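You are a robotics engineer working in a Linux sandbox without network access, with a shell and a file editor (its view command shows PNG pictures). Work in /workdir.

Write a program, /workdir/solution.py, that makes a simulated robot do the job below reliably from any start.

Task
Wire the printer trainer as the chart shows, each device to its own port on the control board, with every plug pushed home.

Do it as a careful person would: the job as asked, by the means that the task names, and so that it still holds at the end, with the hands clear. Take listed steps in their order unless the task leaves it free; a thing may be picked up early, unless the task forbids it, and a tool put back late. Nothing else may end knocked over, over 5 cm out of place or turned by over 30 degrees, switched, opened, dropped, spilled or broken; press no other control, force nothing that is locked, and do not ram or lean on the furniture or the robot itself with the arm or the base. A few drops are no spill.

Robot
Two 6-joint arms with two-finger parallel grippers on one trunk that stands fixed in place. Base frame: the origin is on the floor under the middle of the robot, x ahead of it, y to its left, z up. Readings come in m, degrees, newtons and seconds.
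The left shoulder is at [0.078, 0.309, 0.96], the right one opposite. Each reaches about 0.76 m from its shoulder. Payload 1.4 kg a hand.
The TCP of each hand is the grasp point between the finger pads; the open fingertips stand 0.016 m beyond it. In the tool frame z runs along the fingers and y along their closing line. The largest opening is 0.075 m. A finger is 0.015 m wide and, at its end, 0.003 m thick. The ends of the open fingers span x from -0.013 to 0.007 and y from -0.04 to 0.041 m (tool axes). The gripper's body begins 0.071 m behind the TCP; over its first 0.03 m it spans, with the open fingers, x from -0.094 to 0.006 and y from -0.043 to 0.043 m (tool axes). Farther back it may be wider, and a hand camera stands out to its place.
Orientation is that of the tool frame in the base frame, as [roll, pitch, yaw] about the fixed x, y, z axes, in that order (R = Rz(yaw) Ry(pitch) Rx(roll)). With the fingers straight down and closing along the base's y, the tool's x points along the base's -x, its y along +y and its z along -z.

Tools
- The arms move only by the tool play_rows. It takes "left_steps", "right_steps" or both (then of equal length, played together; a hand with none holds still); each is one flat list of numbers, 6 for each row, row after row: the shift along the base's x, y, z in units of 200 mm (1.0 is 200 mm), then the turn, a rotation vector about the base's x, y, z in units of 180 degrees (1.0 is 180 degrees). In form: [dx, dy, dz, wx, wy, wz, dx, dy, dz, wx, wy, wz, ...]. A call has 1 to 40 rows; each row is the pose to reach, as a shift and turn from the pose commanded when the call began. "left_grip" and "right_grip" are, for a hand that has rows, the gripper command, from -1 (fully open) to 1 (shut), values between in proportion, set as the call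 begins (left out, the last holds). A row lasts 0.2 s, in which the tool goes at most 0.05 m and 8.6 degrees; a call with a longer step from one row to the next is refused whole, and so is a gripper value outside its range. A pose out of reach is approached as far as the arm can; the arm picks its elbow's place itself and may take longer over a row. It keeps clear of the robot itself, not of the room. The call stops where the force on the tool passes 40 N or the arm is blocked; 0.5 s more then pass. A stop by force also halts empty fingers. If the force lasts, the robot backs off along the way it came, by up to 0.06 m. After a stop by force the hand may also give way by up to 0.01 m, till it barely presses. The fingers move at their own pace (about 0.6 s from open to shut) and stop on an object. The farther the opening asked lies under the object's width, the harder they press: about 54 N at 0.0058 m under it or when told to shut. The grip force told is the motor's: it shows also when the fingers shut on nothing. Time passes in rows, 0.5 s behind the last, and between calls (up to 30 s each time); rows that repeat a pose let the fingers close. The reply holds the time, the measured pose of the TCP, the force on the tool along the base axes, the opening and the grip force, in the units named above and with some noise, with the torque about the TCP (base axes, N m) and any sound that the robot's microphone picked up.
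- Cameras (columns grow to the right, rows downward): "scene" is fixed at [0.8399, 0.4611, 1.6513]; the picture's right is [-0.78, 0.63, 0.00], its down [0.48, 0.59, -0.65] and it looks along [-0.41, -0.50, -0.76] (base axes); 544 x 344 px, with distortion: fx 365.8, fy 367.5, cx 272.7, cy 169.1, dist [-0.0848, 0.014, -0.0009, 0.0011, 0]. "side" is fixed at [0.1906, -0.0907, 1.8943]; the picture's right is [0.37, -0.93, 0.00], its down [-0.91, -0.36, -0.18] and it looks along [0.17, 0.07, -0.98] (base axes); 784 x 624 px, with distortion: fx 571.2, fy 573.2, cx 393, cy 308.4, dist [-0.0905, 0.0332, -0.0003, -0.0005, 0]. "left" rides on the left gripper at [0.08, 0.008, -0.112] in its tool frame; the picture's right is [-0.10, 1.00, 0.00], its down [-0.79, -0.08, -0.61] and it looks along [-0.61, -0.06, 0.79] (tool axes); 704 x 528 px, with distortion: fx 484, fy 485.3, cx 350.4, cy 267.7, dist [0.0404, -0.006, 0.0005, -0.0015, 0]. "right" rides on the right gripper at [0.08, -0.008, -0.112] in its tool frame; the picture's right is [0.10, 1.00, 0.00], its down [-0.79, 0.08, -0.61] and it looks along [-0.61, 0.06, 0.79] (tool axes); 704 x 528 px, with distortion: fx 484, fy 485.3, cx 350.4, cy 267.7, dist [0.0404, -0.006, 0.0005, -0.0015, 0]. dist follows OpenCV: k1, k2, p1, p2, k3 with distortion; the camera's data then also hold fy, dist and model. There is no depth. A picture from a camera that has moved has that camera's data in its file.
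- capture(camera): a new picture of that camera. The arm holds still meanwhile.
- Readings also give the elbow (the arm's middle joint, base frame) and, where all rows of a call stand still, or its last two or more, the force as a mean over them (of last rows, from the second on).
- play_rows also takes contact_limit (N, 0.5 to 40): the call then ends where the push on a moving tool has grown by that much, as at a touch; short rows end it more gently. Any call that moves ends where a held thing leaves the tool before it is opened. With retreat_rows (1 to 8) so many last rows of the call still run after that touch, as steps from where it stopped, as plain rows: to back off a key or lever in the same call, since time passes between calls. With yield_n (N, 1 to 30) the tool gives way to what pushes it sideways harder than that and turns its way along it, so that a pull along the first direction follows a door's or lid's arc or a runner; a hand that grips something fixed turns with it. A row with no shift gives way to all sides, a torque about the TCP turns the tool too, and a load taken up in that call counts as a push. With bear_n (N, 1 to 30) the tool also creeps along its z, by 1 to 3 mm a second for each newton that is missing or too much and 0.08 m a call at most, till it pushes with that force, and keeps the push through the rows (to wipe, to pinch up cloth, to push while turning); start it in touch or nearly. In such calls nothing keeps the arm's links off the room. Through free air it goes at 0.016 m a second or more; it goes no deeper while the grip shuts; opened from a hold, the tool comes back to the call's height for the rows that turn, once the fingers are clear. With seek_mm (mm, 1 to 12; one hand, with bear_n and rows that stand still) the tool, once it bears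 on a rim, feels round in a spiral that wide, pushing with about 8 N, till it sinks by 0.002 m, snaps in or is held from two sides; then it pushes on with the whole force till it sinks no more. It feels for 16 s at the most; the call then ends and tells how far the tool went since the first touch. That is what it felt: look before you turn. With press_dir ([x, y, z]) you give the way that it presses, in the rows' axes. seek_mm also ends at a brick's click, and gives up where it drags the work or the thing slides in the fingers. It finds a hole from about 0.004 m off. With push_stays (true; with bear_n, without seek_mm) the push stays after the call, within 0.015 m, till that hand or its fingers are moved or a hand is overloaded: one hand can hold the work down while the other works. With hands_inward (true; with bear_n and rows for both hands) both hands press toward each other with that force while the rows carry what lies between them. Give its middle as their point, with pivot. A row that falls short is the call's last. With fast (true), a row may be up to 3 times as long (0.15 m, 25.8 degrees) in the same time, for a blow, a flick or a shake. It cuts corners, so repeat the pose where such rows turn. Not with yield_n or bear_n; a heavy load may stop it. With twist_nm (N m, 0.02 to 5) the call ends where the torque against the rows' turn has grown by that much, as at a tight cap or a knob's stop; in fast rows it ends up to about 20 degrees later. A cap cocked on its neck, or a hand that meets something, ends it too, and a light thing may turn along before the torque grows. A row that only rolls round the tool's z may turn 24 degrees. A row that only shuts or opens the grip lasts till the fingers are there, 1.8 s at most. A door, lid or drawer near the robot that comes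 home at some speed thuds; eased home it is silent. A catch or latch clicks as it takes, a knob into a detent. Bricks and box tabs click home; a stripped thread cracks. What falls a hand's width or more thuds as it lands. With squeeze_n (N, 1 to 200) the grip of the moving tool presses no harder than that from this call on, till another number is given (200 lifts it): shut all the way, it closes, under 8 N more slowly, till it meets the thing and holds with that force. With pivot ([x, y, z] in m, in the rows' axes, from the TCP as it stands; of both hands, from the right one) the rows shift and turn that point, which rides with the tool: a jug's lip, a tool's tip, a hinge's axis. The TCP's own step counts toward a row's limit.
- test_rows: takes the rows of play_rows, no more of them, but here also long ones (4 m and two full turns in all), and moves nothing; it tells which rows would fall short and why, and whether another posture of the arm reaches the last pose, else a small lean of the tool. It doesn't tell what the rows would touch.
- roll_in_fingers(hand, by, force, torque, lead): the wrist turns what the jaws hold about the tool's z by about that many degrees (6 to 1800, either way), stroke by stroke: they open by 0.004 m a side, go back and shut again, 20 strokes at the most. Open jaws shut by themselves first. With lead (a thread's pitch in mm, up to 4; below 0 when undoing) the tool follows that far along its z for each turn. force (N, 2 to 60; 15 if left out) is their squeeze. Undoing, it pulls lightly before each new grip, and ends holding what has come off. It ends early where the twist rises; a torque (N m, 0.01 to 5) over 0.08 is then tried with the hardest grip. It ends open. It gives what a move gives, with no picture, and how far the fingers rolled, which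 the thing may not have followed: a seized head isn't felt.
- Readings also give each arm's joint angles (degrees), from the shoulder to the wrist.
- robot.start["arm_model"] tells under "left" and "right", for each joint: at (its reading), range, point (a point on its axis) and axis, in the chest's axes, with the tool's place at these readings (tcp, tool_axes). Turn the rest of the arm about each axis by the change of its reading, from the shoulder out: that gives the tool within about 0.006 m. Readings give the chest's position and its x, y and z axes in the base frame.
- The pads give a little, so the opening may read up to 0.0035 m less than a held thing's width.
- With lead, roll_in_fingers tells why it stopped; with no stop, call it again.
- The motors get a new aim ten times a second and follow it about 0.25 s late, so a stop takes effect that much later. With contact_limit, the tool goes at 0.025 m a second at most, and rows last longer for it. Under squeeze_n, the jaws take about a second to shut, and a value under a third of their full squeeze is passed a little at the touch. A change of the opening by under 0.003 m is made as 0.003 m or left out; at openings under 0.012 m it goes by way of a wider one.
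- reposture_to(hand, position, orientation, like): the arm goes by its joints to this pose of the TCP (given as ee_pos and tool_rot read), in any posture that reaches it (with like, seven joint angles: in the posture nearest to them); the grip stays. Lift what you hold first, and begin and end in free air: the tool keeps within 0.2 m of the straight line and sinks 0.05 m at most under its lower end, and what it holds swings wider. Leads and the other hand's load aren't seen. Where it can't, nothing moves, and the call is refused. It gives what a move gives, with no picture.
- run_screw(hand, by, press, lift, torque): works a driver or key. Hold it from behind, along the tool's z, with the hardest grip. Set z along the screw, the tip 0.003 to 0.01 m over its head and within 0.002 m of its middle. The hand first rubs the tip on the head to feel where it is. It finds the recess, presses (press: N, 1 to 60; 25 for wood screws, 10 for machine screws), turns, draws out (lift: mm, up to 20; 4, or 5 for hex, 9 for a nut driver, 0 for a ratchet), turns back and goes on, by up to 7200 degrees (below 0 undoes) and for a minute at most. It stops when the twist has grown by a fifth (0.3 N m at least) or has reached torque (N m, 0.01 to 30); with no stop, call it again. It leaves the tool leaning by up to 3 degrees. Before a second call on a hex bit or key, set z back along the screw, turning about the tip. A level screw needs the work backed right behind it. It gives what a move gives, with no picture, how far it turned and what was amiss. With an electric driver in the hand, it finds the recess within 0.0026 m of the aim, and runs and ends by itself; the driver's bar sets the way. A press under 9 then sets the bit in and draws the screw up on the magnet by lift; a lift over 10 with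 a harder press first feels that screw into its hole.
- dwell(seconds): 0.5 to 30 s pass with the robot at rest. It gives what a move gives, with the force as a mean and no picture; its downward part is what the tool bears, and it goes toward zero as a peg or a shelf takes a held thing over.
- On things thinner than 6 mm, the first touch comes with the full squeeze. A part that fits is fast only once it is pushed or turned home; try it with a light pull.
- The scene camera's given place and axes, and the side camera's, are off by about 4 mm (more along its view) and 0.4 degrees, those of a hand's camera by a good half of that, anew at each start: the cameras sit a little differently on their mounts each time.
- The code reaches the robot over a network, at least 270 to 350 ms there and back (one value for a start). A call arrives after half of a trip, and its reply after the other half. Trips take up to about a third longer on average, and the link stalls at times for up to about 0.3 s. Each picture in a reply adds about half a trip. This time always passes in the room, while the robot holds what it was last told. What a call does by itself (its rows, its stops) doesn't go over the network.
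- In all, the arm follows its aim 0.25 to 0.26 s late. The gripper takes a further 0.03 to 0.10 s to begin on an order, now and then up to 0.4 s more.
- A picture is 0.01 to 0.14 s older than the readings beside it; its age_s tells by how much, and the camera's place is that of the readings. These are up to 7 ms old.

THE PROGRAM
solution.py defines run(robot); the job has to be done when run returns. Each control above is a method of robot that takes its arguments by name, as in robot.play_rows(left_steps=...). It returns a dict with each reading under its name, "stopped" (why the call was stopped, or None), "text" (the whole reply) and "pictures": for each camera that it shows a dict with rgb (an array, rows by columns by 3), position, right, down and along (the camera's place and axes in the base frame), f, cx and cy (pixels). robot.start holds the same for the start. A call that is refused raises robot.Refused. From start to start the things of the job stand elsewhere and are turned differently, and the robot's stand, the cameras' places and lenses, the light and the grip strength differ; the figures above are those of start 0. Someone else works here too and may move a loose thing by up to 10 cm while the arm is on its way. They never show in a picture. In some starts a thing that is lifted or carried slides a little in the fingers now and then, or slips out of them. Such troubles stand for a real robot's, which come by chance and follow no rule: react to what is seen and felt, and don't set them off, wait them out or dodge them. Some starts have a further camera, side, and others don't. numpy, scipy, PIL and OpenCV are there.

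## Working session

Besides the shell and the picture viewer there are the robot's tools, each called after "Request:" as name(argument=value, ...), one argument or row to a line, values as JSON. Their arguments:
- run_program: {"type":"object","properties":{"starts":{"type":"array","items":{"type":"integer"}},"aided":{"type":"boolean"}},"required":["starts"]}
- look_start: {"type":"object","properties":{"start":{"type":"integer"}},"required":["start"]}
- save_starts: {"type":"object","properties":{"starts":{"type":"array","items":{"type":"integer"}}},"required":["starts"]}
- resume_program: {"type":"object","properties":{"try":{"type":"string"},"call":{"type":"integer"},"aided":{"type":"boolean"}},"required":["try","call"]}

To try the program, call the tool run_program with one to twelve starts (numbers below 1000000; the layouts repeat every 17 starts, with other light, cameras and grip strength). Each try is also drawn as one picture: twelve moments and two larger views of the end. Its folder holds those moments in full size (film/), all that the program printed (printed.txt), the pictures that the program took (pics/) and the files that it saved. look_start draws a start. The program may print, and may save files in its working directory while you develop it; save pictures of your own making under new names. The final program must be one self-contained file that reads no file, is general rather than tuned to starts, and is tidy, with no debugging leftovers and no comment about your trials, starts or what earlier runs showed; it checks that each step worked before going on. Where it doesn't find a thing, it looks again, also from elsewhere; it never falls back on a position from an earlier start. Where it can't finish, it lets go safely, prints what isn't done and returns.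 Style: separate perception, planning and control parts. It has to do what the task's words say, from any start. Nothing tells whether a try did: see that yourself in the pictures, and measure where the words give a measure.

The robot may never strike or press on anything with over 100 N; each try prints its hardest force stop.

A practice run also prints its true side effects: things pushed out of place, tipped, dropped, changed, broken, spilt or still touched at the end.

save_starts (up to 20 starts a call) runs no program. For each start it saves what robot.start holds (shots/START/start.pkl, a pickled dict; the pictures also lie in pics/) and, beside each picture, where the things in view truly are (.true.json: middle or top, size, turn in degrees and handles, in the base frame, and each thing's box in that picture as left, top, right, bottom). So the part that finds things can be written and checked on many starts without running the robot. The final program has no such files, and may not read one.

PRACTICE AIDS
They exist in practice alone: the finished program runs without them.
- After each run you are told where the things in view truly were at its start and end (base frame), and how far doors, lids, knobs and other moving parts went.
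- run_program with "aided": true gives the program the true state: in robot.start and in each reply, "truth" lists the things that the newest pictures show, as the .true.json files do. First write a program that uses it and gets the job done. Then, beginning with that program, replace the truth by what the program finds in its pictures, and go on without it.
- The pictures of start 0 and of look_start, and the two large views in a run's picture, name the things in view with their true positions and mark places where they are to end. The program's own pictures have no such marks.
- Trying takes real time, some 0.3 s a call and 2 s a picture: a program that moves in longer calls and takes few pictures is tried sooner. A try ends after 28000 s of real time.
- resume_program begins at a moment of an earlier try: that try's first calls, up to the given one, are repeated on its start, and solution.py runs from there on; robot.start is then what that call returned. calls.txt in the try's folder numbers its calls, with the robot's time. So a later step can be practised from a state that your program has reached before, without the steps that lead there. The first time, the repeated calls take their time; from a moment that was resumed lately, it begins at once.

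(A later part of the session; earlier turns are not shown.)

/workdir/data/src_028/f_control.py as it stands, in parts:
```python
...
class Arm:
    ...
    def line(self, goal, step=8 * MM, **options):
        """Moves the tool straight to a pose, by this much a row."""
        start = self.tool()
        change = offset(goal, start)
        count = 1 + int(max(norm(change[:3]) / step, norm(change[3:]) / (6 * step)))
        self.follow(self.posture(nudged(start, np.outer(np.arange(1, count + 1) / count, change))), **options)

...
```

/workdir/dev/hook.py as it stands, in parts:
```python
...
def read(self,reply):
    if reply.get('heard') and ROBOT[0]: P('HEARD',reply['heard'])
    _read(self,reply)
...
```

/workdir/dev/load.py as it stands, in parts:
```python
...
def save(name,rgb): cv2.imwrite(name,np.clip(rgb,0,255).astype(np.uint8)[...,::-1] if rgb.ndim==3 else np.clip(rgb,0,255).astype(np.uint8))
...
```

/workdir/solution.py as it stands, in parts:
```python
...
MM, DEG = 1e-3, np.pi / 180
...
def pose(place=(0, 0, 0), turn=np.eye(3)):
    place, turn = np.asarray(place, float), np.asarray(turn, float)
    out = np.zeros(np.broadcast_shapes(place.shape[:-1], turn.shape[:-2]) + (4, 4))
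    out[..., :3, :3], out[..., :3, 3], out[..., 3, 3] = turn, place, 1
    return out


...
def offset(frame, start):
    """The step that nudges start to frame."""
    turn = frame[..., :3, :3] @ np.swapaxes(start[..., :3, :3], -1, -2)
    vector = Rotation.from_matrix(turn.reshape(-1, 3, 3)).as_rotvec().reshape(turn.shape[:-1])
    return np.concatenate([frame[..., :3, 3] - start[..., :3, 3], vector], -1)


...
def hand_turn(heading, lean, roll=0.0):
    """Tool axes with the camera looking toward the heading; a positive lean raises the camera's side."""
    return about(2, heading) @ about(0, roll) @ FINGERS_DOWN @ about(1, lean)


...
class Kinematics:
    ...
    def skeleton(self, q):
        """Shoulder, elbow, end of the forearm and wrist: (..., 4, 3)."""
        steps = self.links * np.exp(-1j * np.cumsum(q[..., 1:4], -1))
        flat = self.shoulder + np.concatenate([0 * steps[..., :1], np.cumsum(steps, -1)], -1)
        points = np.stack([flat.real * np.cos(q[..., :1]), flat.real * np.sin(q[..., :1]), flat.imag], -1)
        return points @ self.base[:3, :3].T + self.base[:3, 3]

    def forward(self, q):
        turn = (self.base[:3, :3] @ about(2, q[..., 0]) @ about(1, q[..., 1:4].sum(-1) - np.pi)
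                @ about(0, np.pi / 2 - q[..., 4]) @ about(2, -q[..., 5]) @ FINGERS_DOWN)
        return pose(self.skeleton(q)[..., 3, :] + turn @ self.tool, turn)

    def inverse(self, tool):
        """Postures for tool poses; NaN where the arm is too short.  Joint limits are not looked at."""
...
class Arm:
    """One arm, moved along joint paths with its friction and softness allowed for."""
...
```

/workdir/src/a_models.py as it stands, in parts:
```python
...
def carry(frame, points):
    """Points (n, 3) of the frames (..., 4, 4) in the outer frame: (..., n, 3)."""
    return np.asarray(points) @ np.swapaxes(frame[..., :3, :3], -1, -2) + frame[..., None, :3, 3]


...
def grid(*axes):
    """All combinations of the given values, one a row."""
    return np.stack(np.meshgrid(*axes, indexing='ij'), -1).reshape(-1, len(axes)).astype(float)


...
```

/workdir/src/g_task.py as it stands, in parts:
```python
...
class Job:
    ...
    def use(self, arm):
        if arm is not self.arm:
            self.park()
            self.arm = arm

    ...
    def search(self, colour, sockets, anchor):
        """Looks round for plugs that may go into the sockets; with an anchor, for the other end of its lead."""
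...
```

```bash
cd /workdir; cat src/b_views.py
```

```text
# ==================================================================================== PERCEPTION
# ---------------------------------------------------------------------------------------- pictures

class View:
    """A picture, rid of its distortion, and the pose of its camera (x right, y down, z along)."""

    def __init__(self, picture):
        self.lens = np.array([[picture['f'], 0, picture['cx']],
                              [0, picture.get('fy', picture['f']), picture['cy']], [0, 0, 1.0]])
        source = cv2.initUndistortRectifyMap(self.lens, np.array(picture.get('dist', np.zeros(5)), float), None,
                                             self.lens, picture['rgb'].shape[1::-1], cv2.CV_32FC1)
        self.rgb = cv2.remap(picture['rgb'], *source, cv2.INTER_CUBIC, borderMode=cv2.BORDER_REPLICATE)
        self.pose = pose(picture['position'], squared_up(np.c_[picture['right'], picture['down'], picture['along']]))
        self.clear = np.ones(self.rgb.shape[:2], bool)  # not hidden by the hand

    def project(self, points, camera=None):
        camera = self.pose if camera is None else camera
        return self.pixels((points - camera[:3, 3]) @ camera[:3, :3])

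    def pixels(self, local):
        return local[..., :2] / np.maximum(local[..., 2:], 1e-3) * np.diag(self.lens)[:2] + self.lens[:2, 2]

    def rays(self, pixels):
        flat = (pixels - self.lens[:2, 2]) / np.diag(self.lens)[:2]
        return unit(np.c_[flat, np.ones(len(flat))] @ self.pose[:3, :3].T)

    def at_height(self, pixels, height):
        rays = self.rays(pixels)
        return self.pose[:3, 3] + rays * ((height - self.pose[2, 3]) / np.minimum(rays[:, 2], -1e-3))[:, None]

    def outline(self, solids, camera=None, margin=0):
        """Mask of convex solids, each given by its corners."""
        mask = np.zeros(self.clear.shape, np.uint8)
        for solid in solids:
            pixels = np.clip(self.project(solid.reshape(-1, 3), camera), -5000, 5000)
            cv2.fillConvexPoly(mask, cv2.convexHull(np.round(pixels).astype(np.int32)), 1)
        return cv2.dilate(mask, np.ones((2 * margin + 1,) * 2, np.uint8)) > 0

    def mask_hand(self, mount, gap):
        fingers = [finger_sections(gap, side) for side in (-1, 1)]
        self.clear = ~self.outline([f[i:i + 2] for f in fingers for i in range(len(f) - 1)], mount, 7)
        self.clear[410:] = self.clear[:4] = self.clear[:, :6] = self.clear[:, -6:] = False


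def packed(image):
    """Values from 0 to 1 as bytes, to save room."""
    return (np.clip(image, 0, 1) * 254 + 0.5).astype(np.uint8)


def sample(image, pixels, outside=0.0):
    """A mask, a packed image or one of floats, read between its pixels for an array (..., 2) of places."""
    flat, full = pixels.reshape(-1, 2).astype(np.float32), 254 if image.dtype == np.uint8 else 1
    rows = np.resize(flat, (len(flat) // 1024 + 1, 1024, 2))
    values = cv2.remap(image.view(np.uint8) if image.dtype == bool else image, rows, None, cv2.INTER_LINEAR,
                       borderValue=(outside * full,) * 4)
    values = values.reshape((-1,) + image.shape[2:])[:len(flat)] / np.float32(full)
    return values.reshape(pixels.shape[:-1] + image.shape[2:])


def blurred(image, sigma):
    return cv2.GaussianBlur(image.astype(np.float32), (0, 0), sigma)


# ---------------------------------------------------------------------------------------- trainer

def greenness(view):
    red, green, blue = np.moveaxis(blurred(view.rgb, 0.6), -1, 0) + 3
    return ramp(green / red, 1.25, 1.6) * ramp(green / blue, 1.1, 1.3)


def find_trainer(views):
    """Rough pose of the trainer in the base frame, by its green board; None if no picture shows it."""
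    step = 4 * MM
    xs, ys = np.arange(0.1, 0.85, step), np.arange(-0.65, 0.65, step)
    plane = grid(xs, ys, [TABLE_HEIGHT + BOARD[1, 2]])
    green = sum(sample(packed(greenness(v) * v.clear), v.project(plane)) for v in views).reshape(len(xs), len(ys))
    green = np.minimum(green, 1).astype(np.float32)
    around = np.arange(-48, 49) * step
    best, place = 0.0, None
    for yaw in np.arange(-30, 31, 2) * DEG:
        local = abs(grid(around, around, [0]) @ about(2, yaw))[:, :2]
        inside = (local < (BOARD[1] - BOARD[0])[:2] / 2).all(1).reshape(len(around), -1).astype(np.float32)
        cover = blurred(cv2.filter2D(green, -1, inside / inside.sum(), borderType=cv2.BORDER_CONSTANT), 2)
        if cover.max() > best:
            i, j = np.unravel_index(cover.argmax(), cover.shape)
            best, place = cover.max(), pose([xs[i], ys[j], TABLE_HEIGHT], about(2, yaw))
    return place @ pose([-BOARD[:, 0].mean(), 0, 0]) if best > 0.3 else None


class TrainerEdges:
    """Points on the level edges of the plate, the board and the sockets, with their bright sides."""

    def __init__(self, sockets):
        rows = [self.rectangle(np.r_[part[:, :2].mean(0), part[1, 2]], (part[1] - part[0])[:2] / 2, count, 4 * MM, *kind)
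                for part, count, kind in ((PLATE, 40, (-1, 0)), (BOARD, 30, (1, -1)))]
        for socket in sockets:
            if not socket.filled:
                rows.append(self.rectangle(socket.mouth, socket.hole(), 4, 1.2 * MM, 1, 0))
                if socket.mouth[0] < BOARD[1, 0]:
                    rows.append(self.rectangle(socket.mouth, socket.shell(), 4, 2 * MM, -1, 1))
        rows = np.vstack(rows)
        self.points, self.bright, self.facing = rows[:, :3], rows[:, 3:6], rows[:, 6]

    @staticmethod
    def rectangle(middle, half, count, margin, outward, facing):
        """facing: +1 or -1 if the edge shows only from its bright or its dark side, else 0."""
        axes = np.eye(3)
        return [np.r_[middle + side * half[a] * axes[a] + t * axes[1 - a], side * outward * axes[a], facing]
                for a in (0, 1) for side in (-1, 1)
                for t in np.linspace(margin - half[1 - a], half[1 - a] - margin, count)]

    def seen(self, view, camera):
        """Indices, pixels and picture normals of the points that the camera should see."""
        pixels = view.project(self.points, camera)
        along = view.project(self.points + np.cross(UP, self.bright) * MM, camera) - pixels
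        across = view.project(self.points + self.bright * MM, camera) - pixels
        normals = unit(np.c_[-along[:, 1], along[:, 0]])
        normals *= np.sign((normals * across).sum(1))[:, None]
        sight = camera[:3, 3] - self.points
        shown = ((sample(view.clear, pixels) > 0.99) & (sight @ camera[:3, 2] < -0.03)
                 & (self.facing * (sight * self.bright).sum(1) >= 0))
        return np.flatnonzero(shown), pixels[shown], normals[shown]

    def search(self, view, camera):
        """Wide search for the camera's pose: shifts of the picture at several rolls and distances."""
        image = cv2.pyrDown(np.log(blurred(view.rgb[..., 0], 0.7) + 12))
        gx, gy = cv2.Sobel(image, cv2.CV_32F, 1, 0) / 8, cv2.Sobel(image, cv2.CV_32F, 0, 1) / 8
        size, reach = np.hypot(gx, gy) + 1e-6, 45
        layers = []
        for angle in np.arange(16) * np.pi / 8:
            layer = ramp(size, 0, 0.12) * ramp((gx * np.cos(angle) + gy * np.sin(angle)) / size, 0.8, 1)
            layer = cv2.dilate((layer * view.clear[::2, ::2]).astype(np.float32), np.ones((3, 3)))
            layers.append(np.pad(blurred(layer, 1), reach + 1))
        best, found = -1, camera
        for roll, ahead in grid(np.arange(-9, 9.1, 1.5) * DEG, [-0.018, 0, 0.018]):
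            trial = camera @ pose([0, 0, ahead], about(2, roll))
            _, pixels, normals = self.seen(view, trial)
            bins = np.round(np.arctan2(normals[:, 1], normals[:, 0]) * 8 / np.pi).astype(int) % 16
            votes = np.zeros((2 * reach + 1,) * 2, np.float32)
            for (u, v), k in zip(np.round(pixels / 2).astype(int) + 1, bins):
                votes += layers[k][v:v + 2 * reach + 1, u:u + 2 * reach + 1]
            if votes.max() > best:
                v, u = np.array(np.unravel_index(votes.argmax(), votes.shape)) - reach
                best, found = votes.max(), trial @ pose(turn=rotation(np.array([v, -u, 0]) * 1.74 / view.lens[0, 0]))
        return found

    def fit(self, view, camera, expected, spread, reaches):
        """Draws the camera's pose onto the edges.  Gives the pose, its information and the share matched."""
        soft, plain = np.log(blurred(view.rgb[..., 0], 0.7) + 12), blurred(view.rgb[..., 0], 0.6) / 100
        weight, information, share = inv(spread), np.zeros((6, 6)), 0.0
        for reach in reaches:
            index, pixels, normals = self.seen(view, camera)
            if len(index) < 12:
                return expected, np.zeros((6, 6)), 0.0
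            pixels, found = rising_edges(soft if reach > 2 else plain, pixels, normals, reach)
            points, pixels, normals = self.points[index[found]], pixels[found], normals[found]
            for _ in range(4):
                misses = np.array([((view.project(points, c) - pixels) * normals).sum(1)
                                   for c in nudged(camera, np.eye(7, 6, -1) * 1e-6)])
                slope = (misses[1:] - misses[0]) / 1e-6
                trust = 1 / (1 + (misses[0] / (0.2 * reach)) ** 2)
                information = (slope * trust) @ slope.T
                pull = slope @ (trust * misses[0]) + weight @ offset(camera, expected)
                camera = nudged(camera, -np.linalg.solve(information + weight, pull))
            share = (abs(misses[0]) < 0.7).sum() / len(index)
        return camera, information, share


def rising_edges(image, pixels, normals, reach):
    """The strongest step from dark to bright along each normal, and whether there is one."""
    steps = np.arange(-reach - 1, reach + 1.01, 0.5)
    line = pixels[:, None] + steps[:, None] * normals[:, None]
    along = np.c_[-normals[:, 1], normals[:, 0]][:, None]
    profile = np.mean([sample(image, line + k * along, np.nan) for k in (-1, 0, 1)], 0)
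    rise = np.nan_to_num(profile[:, 2:] - profile[:, :-2])
    peak = (rise[:, 1:-1] >= rise[:, :-2]) & (rise[:, 1:-1] > rise[:, 2:])
    score = peak * np.minimum(rise[:, 1:-1], 0.3) * (1 - 0.5 * abs(steps[2:-2]) / reach)
    best = score.argmax(1)
    before, top, after = (rise[np.arange(len(best)), best + k] for k in (0, 1, 2))
    shift = steps[best + 2] + 0.25 * (before - after) / np.minimum(before - 2 * top + after, -1e-9)
    return pixels + np.clip(shift, -reach, reach)[:, None] * normals, score.max(1) > 0.03


class Calibration:
    """Where an arm truly is, learnt from its camera's pictures of the trainer (a Kalman filter).

    The state holds each joint's offset, sag and play, the camera's mount and the trainer's place.
    """

    def __init__(self, kinematics, trainer, mount):
        self.kinematics, self.trainer, self.nominal_mount = kinematics, trainer, mount
        self.state = np.r_[np.zeros(6), 0, 0.05, -0.1, 0.55, 0.4, 0, 0.2, 0.07, 0.02, 0.1, 0.1, 0.1, np.zeros(10)] * DEG
        self.spread = np.diag(np.r_[np.array([1.5, 1.5, 1.5, 2.5, 3, 3, 0.01, 0.1, 0.15, 0.4, 0.4, 0.1] + [0.1] * 6) * DEG,
                                    [2 * MM] * 3, [0.25 * DEG] * 3, 12 * MM, 12 * MM, 4 * MM, 2 * DEG] ** 2)
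        self.pictures = 0

    def errors(self, q, driven, state):
        return state[..., :6] + state[..., 6:12] * self.kinematics.weight_torque(q) - state[..., 12:18] * driven

    def place(self, state=None):
        """The trainer's pose in the base frame."""
        state = self.state if state is None else state
        return nudged(self.trainer, np.insert(state[..., 24:], [3, 3], 0, -1))

    def mount(self, state=None):
        state = self.state if state is None else state
        return self.nominal_mount @ nudged(np.eye(4), state[..., 18:24])

    def tool(self, q, driven=0, state=None):
        """True tool poses for joint readings; driven tells which way each motor presses (-1 to 1)."""
        state = self.state if state is None else state
        return inv(self.place(state)) @ self.kinematics.forward(q + self.errors(q, driven, state))

    def posture(self, tool, driven=0, margin=4 * DEG):
        """Joint readings that give these true tool poses; NaN where they are out of reach."""
        q = self.kinematics.inverse(self.place() @ tool)
        q = q - self.errors(np.nan_to_num(q), driven, self.state)
        low, high = self.kinematics.limits
        within = ((q > low + margin) & (q < high - margin)).all(-1) & (q[..., 2] > 25 * DEG)
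        return np.where(within[..., None], q, np.nan)

    def update(self, view, q, driven, edges):
        """Sets the view's pose, from the trainer's edges as far as they show, and learns from it."""
        def predict(state):
            states = state + np.eye(29, 28, -1) * 1e-6
            cameras = self.tool(q, driven, states) @ self.mount(states)
            return cameras[0], offset(cameras[1:], cameras[0]).T / 1e-6

        expected, slope = predict(self.state)
        noise = slope[:, :6] @ slope[:, :6].T * (0.07 * DEG) ** 2
        spread = slope @ self.spread @ slope.T + noise
        view.pose = expected
        if self.pictures < 3:
            camera, information, share = edges.fit(view, edges.search(view, expected), expected, spread, (8, 6, 4, 3, 2, 2))
        else:
            camera, information, share = edges.fit(view, expected, expected, spread, (7, 4, 3, 2, 2))
        step = offset(camera, expected)
        view.share, view.step = share, step
        if share < (0.5 if self.pictures < 4 else 0.35) or step @ inv(spread) @ step > 60:
            return False
        before, predicted = self.state, expected
        for _ in range(3):
            total = slope @ self.spread @ slope.T + noise + inv(information + np.eye(6))
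            gain = self.spread @ slope.T @ inv(total)
            self.state = before + gain @ (offset(camera, predicted) + slope @ (self.state - before))
            predicted, slope = predict(self.state)
        self.spread = self.spread - gain @ total @ gain.T
        self.pictures += 1
        view.pose = camera
        return True
```

```bash
cd /workdir; cat dev/rl.py; grep -E "look ->" runs/029_start11/out.txt | head -32 | sed -E 's/ +/ /g' | cut -c1-110; python3 dev/rl.py 2 1 029_11 46 76 90 114
```

```text
exec(open('/workdir/dev/load.py').read())
import json,os
from PIL import Image
class RunLog:
    def __init__(s,name):
        s.dir=glob.glob('/workdir/runs/'+name.replace('_','_start'))[0]; s.L=pickle.load(open(s.dir+'/log.pkl','rb')); s.start=int(name.split('_')[1])
        F=sorted([f for f in glob.glob(s.dir+'/pics/*.png') if f.endswith(('left.png','right.png')) and not os.path.basename(f).startswith('000')],key=lambda f:int(os.path.basename(f).split('_')[0]))
        s.idx={e['n']:i for i,e in enumerate(s.L)}
        caps=[int(l.split()[0]) for l in open(s.dir+'/calls.txt') if 'capture' in l]; s.F=dict(zip(caps[::-1],F[::-1]))
    def entry(s,n): return s.L[s.idx[n]]
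    def scene(s,n):
        e=s.entry(n); sc=Scene(); sc.chart=e['chart']; sc.loose=[Plug(*p) for p in e['loose']]
        for k,f in zip(sc.sockets,e['filled']): k.filled=f
        return sc
    def view(s,n):
        e=s.entry(n); f=s.F[n]; d=json.load(open(f[:-3]+'json')); d['rgb']=np.array(Image.open(f).convert('RGB')); v=View(d); v.raw=v.pose
        v.pose,v.tool,v.white,v.registered=e['pose'],e['tool'],e['white'],e['registered']; v.mask_hand(e['mount'],e['gap']); return v
    def sight(s,n): v=s.view(n); return Evidence(v,v.white,s.scene(n))
    def hold(s,n): h=s.entry(n)['hold']; return h and Hold(*h)
    def truth(s,n):
        B=np.r_[CENTRES[s.start%17],.74]; return [(t['name'],np.array(t['centre'])-B,t['yaw'],t['tilt']) for t in s.entry(n)['truth'] or [] if 'plug' in t['name']]
def picture(R,n,k=1,plugs=()):
    v=R.view(n); im=(255*np.clip(v.rgb/v.white*.8,0,1)**.75).astype(np.uint8)[:440].copy(); draw(v,plugs,im); im=cv2.resize(im,None,fx=k,fy=k,interpolation=cv2.INTER_AREA); cv2.putText(im,'%s:%d'%(R.start,n),(3,14),0,.5,(255,255,0),1); return im
if __name__=='__main__' and sys.argv[0].endswith('rl.py'):
    cols,k=int(sys.argv[1]),float(sys.argv[2]); ims=[]
    for a in sys.argv[3:]:
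        if '_' in a: R=RunLog(a)
        else: ims.append(picture(R,int(a),k))
    sheet('/workdir/pics/m1.png',[ims[i:i+cols] for i in range(0,len(ims),cols)])
 4 6.8 look -> right [-60. -1. 139.] [ 1. -14. 2.] share 0.91 step 14.4
 6 11.2 look -> right [-53. 99. 134.] [-30. -12. -1.] share 0.96 step 2.8
 8 17.7 look -> right [ -0. -99. 143.] [60. 7. -0.] share 0.98 step 2.3
 10 22.4 look -> right [ -0. -2. 139.] [119. 8. 0.] share 0.94 step 0.6
 15 39.4 look -> left [-60. 95. 149.] [-27. -13. -1.] share 0.97 step 14.7
 17 43.3 look -> left [-100. 1. 143.] [ 0. -34. 1.] share 0.84 step 4.2
 19 50.4 look -> left [-51. 98. 131.] [-120. -12. -1.] share 0.98 step 2.2
 21 54.4 look -> left [-50. 198. 141.] [-120. -12. -0.] share 0.97 step 0.9
 23 61.4 look -> left [ 0. 54. 185.] [ 0. -34. 1.] share 0.44 step 0.2
 25 67.6 look -> left [ -3. 302. 139.] [-60. -12. -0.] share 1.00 step 1.0
 27 72.3 look -> left [-150. 253. 138.] [-30. -11. 0.] share 0.89 step 1.0
 29 78.6 look -> left [ -0. 247. 145.] [90. 8. -1.] share 0.98 step 1.1
 32 90.9 look -> right [ -0. -251. 142.] [60. 8. -0.] share 0.92 step 2.1
 34 95.5 look -> right [-151. -299. 142.] [ 30. -12. 0.] share 0.54 step 1.7
 36 100.5 look -> right [-149. -149. 141.] [0. 8. 0.] share 0.96 step 0.8
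 38 118.9 look -> right [-149. 251. 153.] [ 0. -13. 1.] share 0.85 step 1.6
 40 124.3 look -> right [-50. 148. 132.] [ 60. -11. 0.] share 0.72 step 2.2
 43 136.7 look -> right [-140. 222. 55.] [114. 5. -0.] UNREG share 0.27 step 0.8
 46 140.8 look -> right [-138. 228. 27.] [114. 5. -1.] UNREG share 0.00 step 0.0
 56 159.8 look -> right [-140. 222. 44.] [114. 6. 1.] UNREG share 0.27 step 0.8
 60 168.3 look -> right [-110. 171. 46.] [ 90. -35. -0.] UNREG share 0.13 step 2.0
 70 190.1 look -> right [-107. 177. 47.] [90. 1. -1.] UNREG share 0.09 step 0.8
 76 197.8 look -> right [-79. 165. 57.] [90. -6. -1.] UNREG share 0.20 step 1.1
 85 216.8 look -> right [-81. 167. 50.] [90. 2. -1.] UNREG share 0.11 step 0.9
 90 225.1 look -> right [-58. 103. 74.] [92. -7. -8.] share 0.68 step 1.6
 114 268.5 look -> right [-58. 62. 77.] [92. -9. -8.] share 0.74 step 1.4
 134 305.5 look -> right [-17. 74. 38.] [ 90. -27. -1.] share 0.39 step 2.0
 144 322.8 look -> right [-57. 23. 74.] [91. -9. -8.] share 0.73 step 0.6
 170 371.3 look -> right [-56. -15. 74.] [91. -9. -9.] share 0.69 step 0.3
 191 407.9 look -> right [-15. -19. 39.] [ 90. -27. -2.] share 0.37 step 0.9
 201 425.1 look -> right [-58. -16. 74.] [92. -7. -8.] share 0.70 step 0.4
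 217 456.6 look -> right [-101. -149. 190.] [ 0. 8. -0.] share 0.95 step 0.9
```

View /workdir/pics/m1.png

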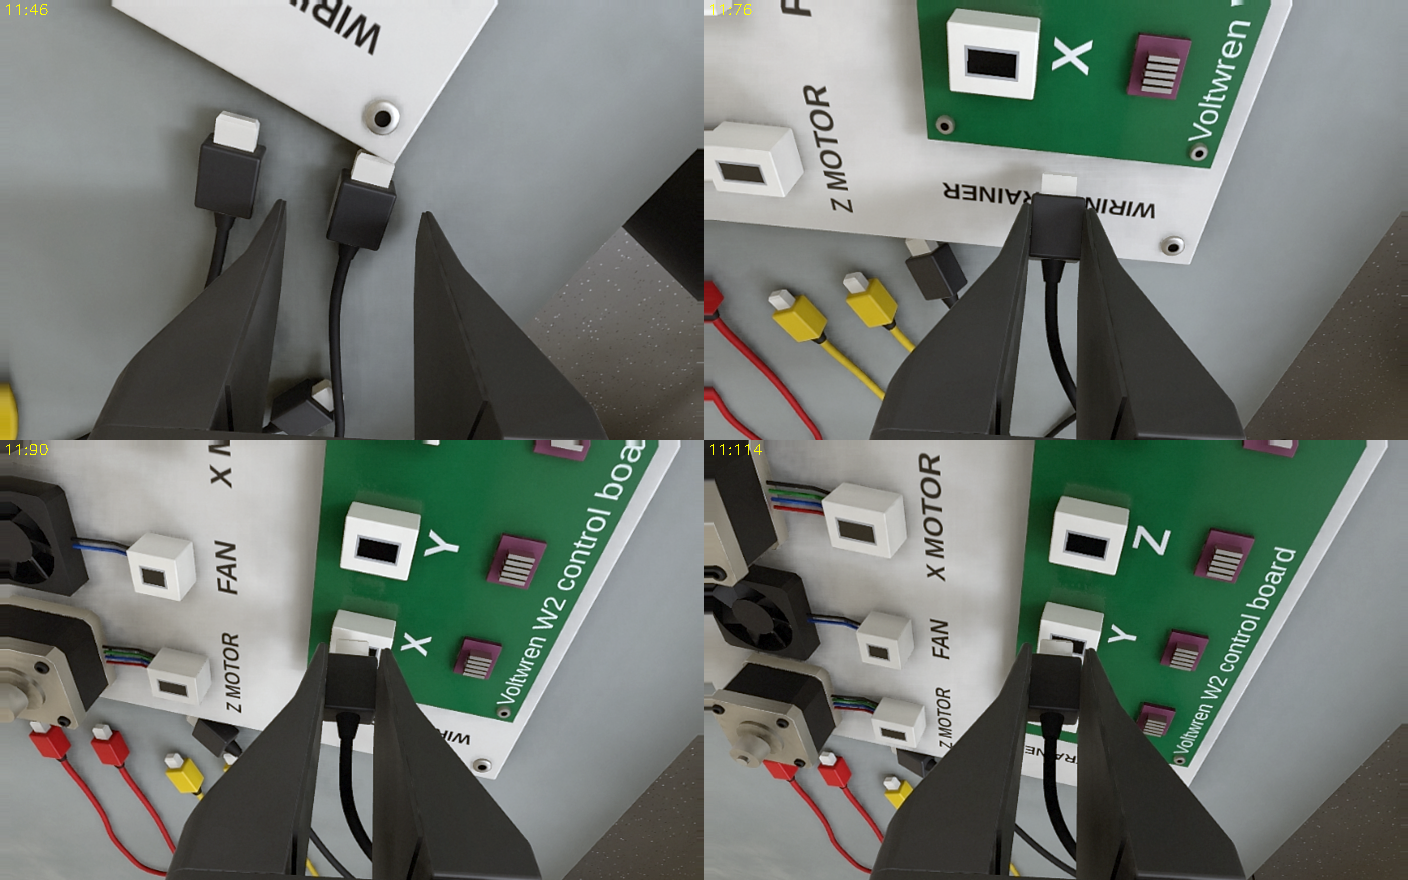

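```bash
cd /workdir; grep -h -B2 ">>" runs/029_start{2,4,6,9,10}/out.txt | grep -v "^--" | sed -E 's/ +/ /g' | cut -c1-230 | head -70
```

```text
 135 305.0 enter -> port Y True [ 1.7 2.3 -3.5] TRUE none
 136 308.4 press -> 12 tip [-53.8 82. 29.2]
 >> stopped in row 5 (right hand): the force on the tool passed its limit at 40 N (the readings are from after the stop); the commanded pose is now the measured one []
 158 371.1 approach -> [-3. -5. 0.] hold [ 1.9 -0. 11.2] 61.2
 158 371.1 take 
 >> None ["row 2 (row 2: the arm would meet the robot's body; short by 0.005 m and 1.0 degrees)"]
 170 405.5 mates -> ([[-99.0, 1.0, 0.789, 223.284], [-99.0, 1.0, 0.417, 215.912], [-99.0, 0.0, 136.282, 154.798]], [2])
 170 405.5 choose_grasp -> right [-155. 197. 13.] cost 6.9 [ -2. -25. 0.] hold [2.4 0. 9.7] 81.4 open 41 
 >> None ["row 12 (row 12: the arm would meet the robot's body; short by 0.01 m and 0.0 degrees)"]
 >> None ["row 11 (row 11: the arm would meet the robot's body; short by 0.015 m and 0.0 degrees)"]
 184 444.9 approach -> [ 9. -5. 0.] hold [ 1.9 0. 11.2] 61.1
 184 444.9 take 
 >> None ["row 2 (row 2: the arm would meet the robot's body; short by 0.007 m and 1.0 degrees)"]
 333 731.6 enter -> Y MOTOR True [ 0.2 -1.5 -4. ] TRUE none
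 334 735.0 press -> 12 tip [ 23.7 -109.9 22.7]
 >> stopped in row 7 (right hand): the force on the tool passed its limit at 40 N (the readings are from after the stop); the commanded pose is now the measured one []
 129 345.0 look -> right [-174. 168. 56.] [ 30. -25. -0.] share 0.62 step 0.8
 129 345.0 refind -> black [-172. 173. 14.] [-150. 40. 8.] q0.84/ [err [-0.1 1.2 1.3] yaw 113.0 tilt 47] 
 >> None ["row 2 (row 2: the arm would meet the robot's body; short by 0.004 m and 1.0 degrees)"]
 200 486.2 enter -> X MOTOR True [ 1.3 2.1 -2.7] TRUE [0. 1. 6.] yaw 0 tilt 4
 201 489.1 press -> 12 tip [23.9 56.8 24.4]
 >> stopped in row 4 (right hand): the force on the tool passed its limit at 40 N (the readings are from after the stop); the commanded pose is now the measured one []
 323 760.5 enter -> Y MOTOR True [-0.1 -0.4 -5.9] TRUE [0. 0. 6.] yaw 0 tilt 1
 324 763.5 press -> 12 tip [ 23.6 -109.7 22.5]
 >> stopped in row 4 (right hand): the force on the tool passed its limit at 40 N (the readings are from after the stop); the commanded pose is now the measured one []
 yellow [ 25. 308. 23.] [-67. 5. 10.] q0.56/1 [no truth] 
 40 119.3 choose_grasp -> right [-159. 230. 7.] cost 4.5 [122. 5. 0.] hold [ 2.3 0. 11.4] 84.3 open 41 
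 >> stopped in row 24 (right hand): the arm was blocked (arm near the robot's body); the commanded pose is now the measured one ["row 24 (row 24: the arm would meet the robot's body; short by 0.013 m and 1.0 degrees)"]
 KEYS {'right hand out of reach, approached as far as the arm can': "row 24 (row 24: the arm would meet the robot's body; short by 0.013 m and 1.0 degrees)", 'stops so far': '1', 'stopped in row 24 (right hand)': "the arm was bloc
 >> None ["row 17 (row 17: the arm would meet the robot's body; short by 0.019 m and 1.0 degrees)"]
Trying again, as the right arm was stopped.
 42 134.9 round ======== ['port X', 'port Y', 'port Z', 'port E'] anchor None
 >> None ['row 25 (row 25: joint 4 at its end (1 is at the shoulder); short by 0.004 m and 6.0 degrees)']
 >> None ['row 4 (row 4: joint 4 at its end (1 is at the shoulder); short by 0.002 m and 6.0 degrees)']
 226 570.5 enter -> X MOTOR True [ 2.9 -0.6 -0.6] TRUE [4. 1. 8.] yaw 2 tilt 3
 227 573.4 press -> 12 tip [25.9 55.4 28.1]
 >> stopped in row 9 (left hand): the arm was blocked; the commanded pose is now the measured one []
 242 597.6 enter -> X MOTOR True [ 3.8 1.3 -1.2] TRUE [5. 3. 8.] yaw 1 tilt 3
 243 600.5 press -> 12 tip [26.7 56.5 27.7]
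 >> stopped in row 8 (left hand): the arm was blocked; the commanded pose is now the measured one []
 269 643.2 enter -> X MOTOR True [-1.5 -3.1 -2.9] TRUE [0. 0. 6.] yaw 1 tilt 1
 270 646.1 press -> 12 tip [22.6 53. 23.6]
 >> stopped in row 10 (left hand): the arm was blocked; the commanded pose is now the measured one []
 331 774.2 enter -> port Y True [-0.2 -1.8 -2.4] TRUE [ 0. -1. 6.] yaw 0 tilt 2
 332 777.1 press -> 12 tip [-55.4 78.9 30.7]
 >> stopped in row 10 (left hand): the arm was blocked; the commanded pose is now the measured one []
 125 314.9 realign [-5.2 -1.5 0. ] q0.36
 125 314.9 refind -> black [-209. 186. 13.] [-165. 37. 0.] q0.36/ [no truth] 
 >> None ["row 2 (row 2: the arm would meet the robot's body; short by 0.006 m and 0.0 degrees)"]
 134 339.6 mates -> ([[-99.0, 0.0, 54.41, 143.6], [-99.0, 1.0, 0.604, 177.528], [-99.0, 1.0, 0.843, 173.307]], [0])
 134 339.6 choose_grasp -> right [-168. 208. 13.] cost 5.7 [ 15. -25. 0.] hold [ 2.4 -0. 10.1] 75.9 open 41 
 >> None ["row 23 (row 23: the arm would meet the robot's body; short by 0.009 m and 0.0 degrees)"]
 >> None ["row 11 (row 11: the arm would meet the robot's body; short by 0.014 m and 0.0 degrees)"]
 150 389.3 approach -> [15. -5. 15.] hold [ 1.9 -0. 11.3] 59.1
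 150 389.3 take 
 >> None ["row 2 (row 2: the arm would meet the robot's body; short by 0.007 m and 1.0 degrees)"]
 167 431.8 approach -> [ 28. -5. -15.] hold [ 1.9 0. 11.2] 61.1
 167 431.8 take 
 >> None ["row 2 (row 2: the arm would meet the robot's body; short by 0.006 m and 1.0 degrees)"]
 371 918.2 lay_down -> black [ -12. -140. 20.] [-120. 0. 89.] q0.00/ [no truth] 
 371 918.2 round ======== ['Y MOTOR'] anchor port Y
 >> stopped in row 1 (right hand): the held thing left the tool; the commanded pose is now the measured one []
 16 42.9 look -> left [-82. 110. 124.] [-32. -32. 3.] share 0.84 step 22.3
 18 49.1 look -> left [-51. 258. 136.] [-120. -11. -2.] share 0.98 step 3.2
 >> stopped in row 19 (left hand): the force on the tool passed its limit at 40 N (the readings are from after the stop); the commanded pose is now the measured one []
 175 442.7 !! insert this hand cannot get the plug to its socket
 175 442.7 lay_down 
 >> stopped in row 7 (right hand): the force on the tool passed its limit at 44 N (the readings are from after the stop); the commanded pose is now the measured one []
```

```bash
cd /workdir; cat > dev/x_body.py <<'E'
def run(robot):
    rng=np.random.default_rng(int(abs(robot.start['right_ee_pos'][0]*1e6))%100000); out=[]
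    for hand,side in (('right',-1),('left',1)):
        arm=Arm(robot,hand); k=arm.kinematics; low,high=k.limits
        for _ in range(170):
            while 1:
                T=pose([rng.uniform(.16,.36),side*rng.uniform(-.15,.33),rng.uniform(.75,.93)],hand_turn(rng.uniform(-np.pi,np.pi),rng.uniform(-36,30)*DEG,rng.uniform(-25,25)*DEG*rng.integers(2)))
                q=k.inverse(T)
                if ((q>low+3*DEG)&(q<high-3*DEG)).all(): break
            path=k.forward(np.linspace(arm.q,q,5)[1:])
            steps=offset(path,k.forward(arm.q))/np.repeat([0.2,np.pi],3)
            try: r=robot.test_rows(**{hand+'_steps':steps.ravel().tolist()})
            except robot.Refused as e: r={'text':'REFUSED '+str(e)}
            out.append((hand,q,T,k.skeleton(q),r['text']))
    pickle.dump(out,open('body.pkl','wb'))
E
cat src/*.py dev/dbg.py dev/x_body.py > solution.py
```

```text
(no output)
```

Request:
run_program(
  starts=[0,1,2,3],
)

```text
start 0: the program ran to its end; ended at 139 s after 340 calls; force stops 0; side effects: none; picture: runs/030_start0/film.png
truly, at the start (base frame, m): black lead middle [0.337, 0.077, 0.743]; black plug middle [0.322, -0.02, 0.746], turned -177.0 degrees; black plug middle [0.362, -0.018, 0.746], turned -177.0 degrees; black lead middle [0.347, -0.504, 0.743]; black plug middle [0.368, -0.407, 0.746], turned -23.0 degrees; black plug middle [0.405, -0.423, 0.746], turned -23.0 degrees; black lead middle [0.469, 0.168, 0.743]; black plug middle [0.435, 0.076, 0.746], turned 171.0 degrees; black plug middle [0.474, 0.069, 0.746], turned 171.0 degrees; black lead middle [0.491, -0.567, 0.744]; black plug middle [0.472, -0.47, 0.746], turned 0.0 degrees; black plug middle [0.512, -0.47, 0.746], turned 0.0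 degrees; yellow lead middle [0.568, 0.162, 0.743]; yellow plug middle [0.515, 0.079, 0.746], turned 159.0 degrees; yellow plug middle [0.552, 0.065, 0.746], turned 159.0 degrees; blue lead middle [0.535, -0.504, 0.743]
truly, at the end (base frame, m): black lead middle [0.337, 0.077, 0.743]; black plug middle [0.322, -0.02, 0.746], turned -177.0 degrees; black plug middle [0.362, -0.018, 0.746], turned -177.0 degrees; black lead middle [0.347, -0.504, 0.743]; black plug middle [0.368, -0.407, 0.746], turned -23.0 degrees; black plug middle [0.405, -0.423, 0.746], turned -23.0 degrees; black lead middle [0.469, 0.168, 0.743]; black plug middle [0.435, 0.076, 0.746], turned 171.0 degrees; black plug middle [0.474, 0.069, 0.746], turned 171.0 degrees; black lead middle [0.491, -0.567, 0.744]; black plug middle [0.472, -0.47, 0.746], turned 0.0 degrees; black plug middle [0.512, -0.47, 0.746], turned 0.0 degrees; yellow lead middle [0.568, 0.162, 0.743]; yellow plug middle [0.515, 0.079, 0.746], turned 159.0 degrees; yellow plug middle [0.552, 0.065, 0.746], turned 159.0 degrees; blue lead middle [0.535, -0.504, 0.743]

start 1: the program ran to its end; ended at 100 s after 340 calls; force stops 0; side effects: none; picture: runs/030_start1/film.png
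truly, at the start (base frame, m): black lead middle [0.338, 0.299, 0.743]; black plug middle [0.32, 0.202, 0.746], turned -179.0 degrees; black plug middle [0.36, 0.203, 0.746], turned -179.0 degrees; black lead middle [0.392, -0.315, 0.744]; black plug middle [0.334, -0.232, 0.746], turned 24.0 degrees; black plug middle [0.371, -0.22, 0.746], turned 25.0 degrees; black lead middle [0.475, 0.341, 0.743]; black plug middle [0.439, 0.249, 0.746], turned 171.0 degrees; black plug middle [0.479, 0.243, 0.746], turned 171.0 degrees; black lead middle [0.461, -0.313, 0.744]; black plug middle [0.465, -0.214, 0.746], turned -13.0 degrees; black plug middle [0.504, -0.223, 0.746], turned -14.0 degrees; yellow lead middle [0.545, 0.345, 0.743]; yellow plug middle [0.518, 0.251, 0.746], turned 176.0 degrees; yellow plug middle [0.558, 0.248, 0.746], turned 176.0 degrees; blue lead middle [0.543, -0.365, 0.743]
truly, at the end (base frame, m): black lead middle [0.338, 0.299, 0.743]; black plug middle [0.32, 0.202, 0.746], turned -179.0 degrees; black plug middle [0.36, 0.203, 0.746], turned -179.0 degrees; black lead middle [0.392, -0.315, 0.744]; black plug middle [0.334, -0.232, 0.746], turned 24.0 degrees; black plug middle [0.371, -0.22, 0.746], turned 25.0 degrees; black lead middle [0.475, 0.341, 0.743]; black plug middle [0.439, 0.249, 0.746], turned 171.0 degrees; black plug middle [0.479, 0.243, 0.746], turned 171.0 degrees; black lead middle [0.461, -0.313, 0.744]; black plug middle [0.465, -0.214, 0.746], turned -13.0 degrees; black plug middle [0.504, -0.223, 0.746], turned -14.0 degrees; yellow lead middle [0.545, 0.345, 0.743]; yellow plug middle [0.518, 0.251, 0.746], turned 176.0 degrees; yellow plug middle [0.558, 0.248, 0.746], turned 176.0 degrees; blue lead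 middle [0.543, -0.365, 0.743]

start 2: the program ran to its end; ended at 101 s after 340 calls; force stops 0; side effects: none; picture: runs/030_start2/film.png
truly, at the start (base frame, m): black lead middle [0.285, 0.134, 0.743]; black plug middle [0.261, 0.038, 0.746], turned 178.0 degrees; black plug middle [0.301, 0.036, 0.746], turned 178.0 degrees; black lead middle [0.303, -0.628, 0.744]; black plug middle [0.293, -0.53, 0.746], turned -7.0 degrees; black plug middle [0.333, -0.532, 0.746], turned -7.0 degrees; black lead middle [0.387, 0.15, 0.744]; black plug middle [0.346, 0.06, 0.746], turned 166.0 degrees; black plug middle [0.382, 0.051, 0.746], turned 168.0 degrees; black lead middle [0.292, -0.573, 0.743]; black plug middle [0.274, -0.476, 0.746], turned -1.0 degrees; black plug middle [0.314, -0.476, 0.746], turned -1.0 degrees; yellow lead middle [0.433, 0.14, 0.744]; yellow plug middle [0.43, 0.04, 0.746], turned -172.0 degrees; yellow plug middle [0.469, 0.05, 0.746], turned -171.0 degrees; blue lead middle [0.463, -0.626, 0.743]
truly, at the end (base frame, m): black lead middle [0.285, 0.134, 0.743]; black plug middle [0.261, 0.038, 0.746], turned 178.0 degrees; black plug middle [0.301, 0.036, 0.746], turned 178.0 degrees; black lead middle [0.303, -0.628, 0.744]; black plug middle [0.293, -0.53, 0.746], turned -7.0 degrees; black plug middle [0.333, -0.532, 0.746], turned -7.0 degrees; black lead middle [0.387, 0.15, 0.744]; black plug middle [0.346, 0.06, 0.746], turned 166.0 degrees; black plug middle [0.382, 0.051, 0.746], turned 168.0 degrees; black lead middle [0.292, -0.573, 0.743]; black plug middle [0.274, -0.476, 0.746], turned -1.0 degrees; black plug middle [0.314, -0.476, 0.746], turned -1.0 degrees; yellow lead middle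 [0.433, 0.14, 0.744]; yellow plug middle [0.43, 0.04, 0.746], turned -172.0 degrees; yellow plug middle [0.469, 0.05, 0.746], turned -171.0 degrees; blue lead middle [0.463, -0.626, 0.743]

start 3: the program ran to its end; ended at 134 s after 340 calls; force stops 0; side effects: none; picture: runs/030_start3/film.png
truly, at the start (base frame, m): black lead middle [0.325, 0.096, 0.745]; black plug middle [0.244, 0.041, 0.746], turned 139.0 degrees; black plug middle [0.274, 0.01, 0.746], turned 140.0 degrees; black lead middle [0.381, -0.656, 0.743]; black plug middle [0.356, -0.561, 0.746], turned 3.0 degrees; black plug middle [0.392, -0.558, 0.746], turned 5.0 degrees; black lead middle [0.352, 0.151, 0.744]; black plug middle [0.347, 0.054, 0.746], turned -169.0 degrees; black plug middle [0.389, 0.058, 0.747], turned -168.0 degrees; black lead middle [0.317, -0.562, 0.743]; black plug middle [0.323, -0.463, 0.746], turned -15.0 degrees; black plug middle [0.362, -0.474, 0.746], turned -15.0 degrees; yellow lead middle [0.431, 0.086, 0.743]; yellow plug middle [0.423, -0.013, 0.746], turned -173.0 degrees; yellow plug middle [0.463, -0.007, 0.746], turned -173.0 degrees; blue lead middle [0.51, -0.604, 0.743]
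truly, at the end (base frame, m): black lead middle [0.325, 0.096, 0.745]; black plug middle [0.244, 0.041, 0.746], turned 139.0 degrees; black plug middle [0.274, 0.01, 0.746], turned 140.0 degrees; black lead middle [0.381, -0.656, 0.743]; black plug middle [0.356, -0.561, 0.746], turned 3.0 degrees; black plug middle [0.392, -0.558, 0.746], turned 5.0 degrees; black lead middle [0.352, 0.151, 0.744]; black plug middle [0.347, 0.054, 0.746], turned -169.0 degrees; black plug middle [0.389, 0.058, 0.747], turned -168.0 degrees; black lead middle [0.317, -0.562, 0.743]; black plug middle [0.323, -0.463, 0.746], turned -15.0 degrees; black plug middle [0.362, -0.474, 0.746], turned -15.0 degrees; yellow lead middle [0.431, 0.086, 0.743]; yellow plug middle [0.423, -0.013, 0.746], turned -173.0 degrees; yellow plug middle [0.463, -0.007, 0.746], turned -173.0 degrees; blue lead middle [0.51, -0.604, 0.743]
```

```bash
cd /workdir; cat > dev/t_body.py <<'E'
exec(open('/workdir/dev/load.py').read())
import re,collections
D=sum([pickle.load(open(f,'rb')) for f in glob.glob('runs/030_start*/body.pkl')],[])
print(collections.Counter(re.sub(r'[\d.]+','#',d[4])[:200] for d in D).most_common(8))
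print([d[4] for d in D if 'body' in d[4]][:3])
y=np.array([bool(re.search(r"row 4: the arm would meet the robot's body",d[4])) for d in D]); other=np.array([('body' in d[4]) for d in D])
print(y.sum(),other.sum(),len(D))
import matplotlib; matplotlib.use('Agg'); import matplotlib.pyplot as plt
T=np.array([d[2] for d in D]); S=np.array([d[3] for d in D]); side=np.array([1 if d[0]=='right' else -1 for d in D])
P={'tcp':T[:,:3,3],'cam':carry(T,[[.08,0,-.112]])[:,0],'back':carry(T,[[-.09,0,-.09]])[:,0],'wrist':S[:,3],'fore':S[:,2],'elbow':S[:,1]}
f,ax=plt.subplots(2,3,figsize=(15,10))
for a,(k,p) in zip(ax.ravel(),P.items()): a.scatter(p[:,0],p[:,1]*side,c=np.where(y,'r',np.where(other,'y','b')),s=6); a.set_title(k); a.set_aspect(1); a.grid()
plt.tight_layout(); plt.savefig('pics/m1.png',dpi=80)
E
python3 dev/t_body.py
```

```text
[('every row is in reach', 965), ("right hand would fall short: row # (row #: the arm would meet the robot's body; short by # m and # degrees; no clear posture reaches the last pose from here)", 82), ("left hand would fall short: row # (row #: the arm would meet the robot's body; short by # m and # degrees; no clear posture reaches the last pose from here)", 61), ("right hand would fall short: row # (row #: the arm would meet the robot's body; short by # m and # degrees; no clear posture reaches the last pose from here; it does with the tool turned by [-#, #, -#", 33), ("right hand would fall short: row # (row #: the arm would meet the robot's body; short by # m and # degrees; no clear posture reaches the last pose from here; it does with the tool turned by [-#, #, #]", 23), ("left hand would fall short: row # (row #: the arm would meet the robot's body; short by # m and # degrees; no clear posture reaches the last pose from here; it does with the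 tool turned by [-#, #, -#]", 23), ("right hand would fall short: row #, # (row #: the arm would meet the robot's body; short by # m and # degrees; no clear posture reaches the last pose from here)", 17), ("left hand would fall short: row # (row #: the arm would meet the robot's body; short by # m and # degrees; no clear posture reaches the last pose from here; it does with the tool turned by [-#, #, #] ", 14)]
["right hand would fall short: row 4 (row 4: the arm would meet the robot's body; short by 0.039 m and 23.0 degrees; no clear posture reaches the last pose from here)", "right hand would fall short: row 4 (row 4: the arm would meet the robot's body; short by 0.045 m and 32.0 degrees; no clear posture reaches the last pose from here)", "right hand would fall short: row 4 (row 4: the arm would meet the robot's body; short by 0.056 m and 38.0 degrees; no clear posture reaches the last pose from here)"]
279 308 1360Traceback (most recent call last):
  File "/workdir/dev/t_body.py", line 8, in <module>
    import matplotlib; matplotlib.use('Agg'); import matplotlib.pyplot as plt
    ^^^^^^^^^^^^^^^^^
ModuleNotFoundError: No module named 'matplotlib'
```

```bash
cd /workdir; cat > dev/t_body.py <<'E'
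exec(open('/workdir/dev/load.py').read())
import re,collections
from scipy.optimize import differential_evolution
D=sum([pickle.load(open(f,'rb')) for f in glob.glob('runs/030_start*/body.pkl')],[])
print(collections.Counter(re.sub(r'[-\d.]+','#',d[4]).split('(')[-1][:45] for d in D).most_common(8))
D=[d for d in D if 'body' in d[4] or 'every row' in d[4]]
y=np.array([('body' in d[4]) for d in D])
T=np.array([d[2] for d in D]); S=np.array([d[3] for d in D]); side=np.array([1 if d[0]=='right' else -1 for d in D])
P={'tcp':T[:,:3,3],'cam':carry(T,[[.08,0,-.112]])[:,0],'back':carry(T,[[-.09,0,-.09]])[:,0],'mid':carry(T,[[-.044,0,-.11]])[:,0],'wrist':S[:,3],'fore':S[:,2],'fore2':(S[:,2]+S[:,1])/2,'elbow':S[:,1]}
im=np.full((2*420,4*360,3),255,np.uint8)
for i,(k,p) in enumerate(P.items()):
    o=np.array([i%4*360,i//4*420])
    for g in np.arange(0,.5,.1): cv2.line(im,(o[0]+int(g*700),o[1]),(o[0]+int(g*700),o[1]+420),(200,200,200))
    for g in np.arange(-.4,.21,.1): cv2.line(im,(o[0],o[1]+int((.2-g)*700)),(o[0]+350,o[1]+int((.2-g)*700)),(200,200,200) if abs(g)>.01 else (0,0,0))
    for q,s,b in zip(p,side,y): cv2.circle(im,(o[0]+int(q[0]*700),o[1]+int((.2-q[1]*s)*700)),2,(255,0,0) if b else (0,0,255),-1)
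    cv2.putText(im,k,(o[0]+5,o[1]+20),0,.6,(0,0,0),2)
save('pics/m1.png',im)
E
python3 dev/t_body.py
```

```text
[('every row is in reach', 965), ("row #: the arm would meet the robot's body; s", 308), ('row #: the arm would meet the other arm; shor', 75), ('# is at the shoulder); short by # m and # deg', 12)]
```

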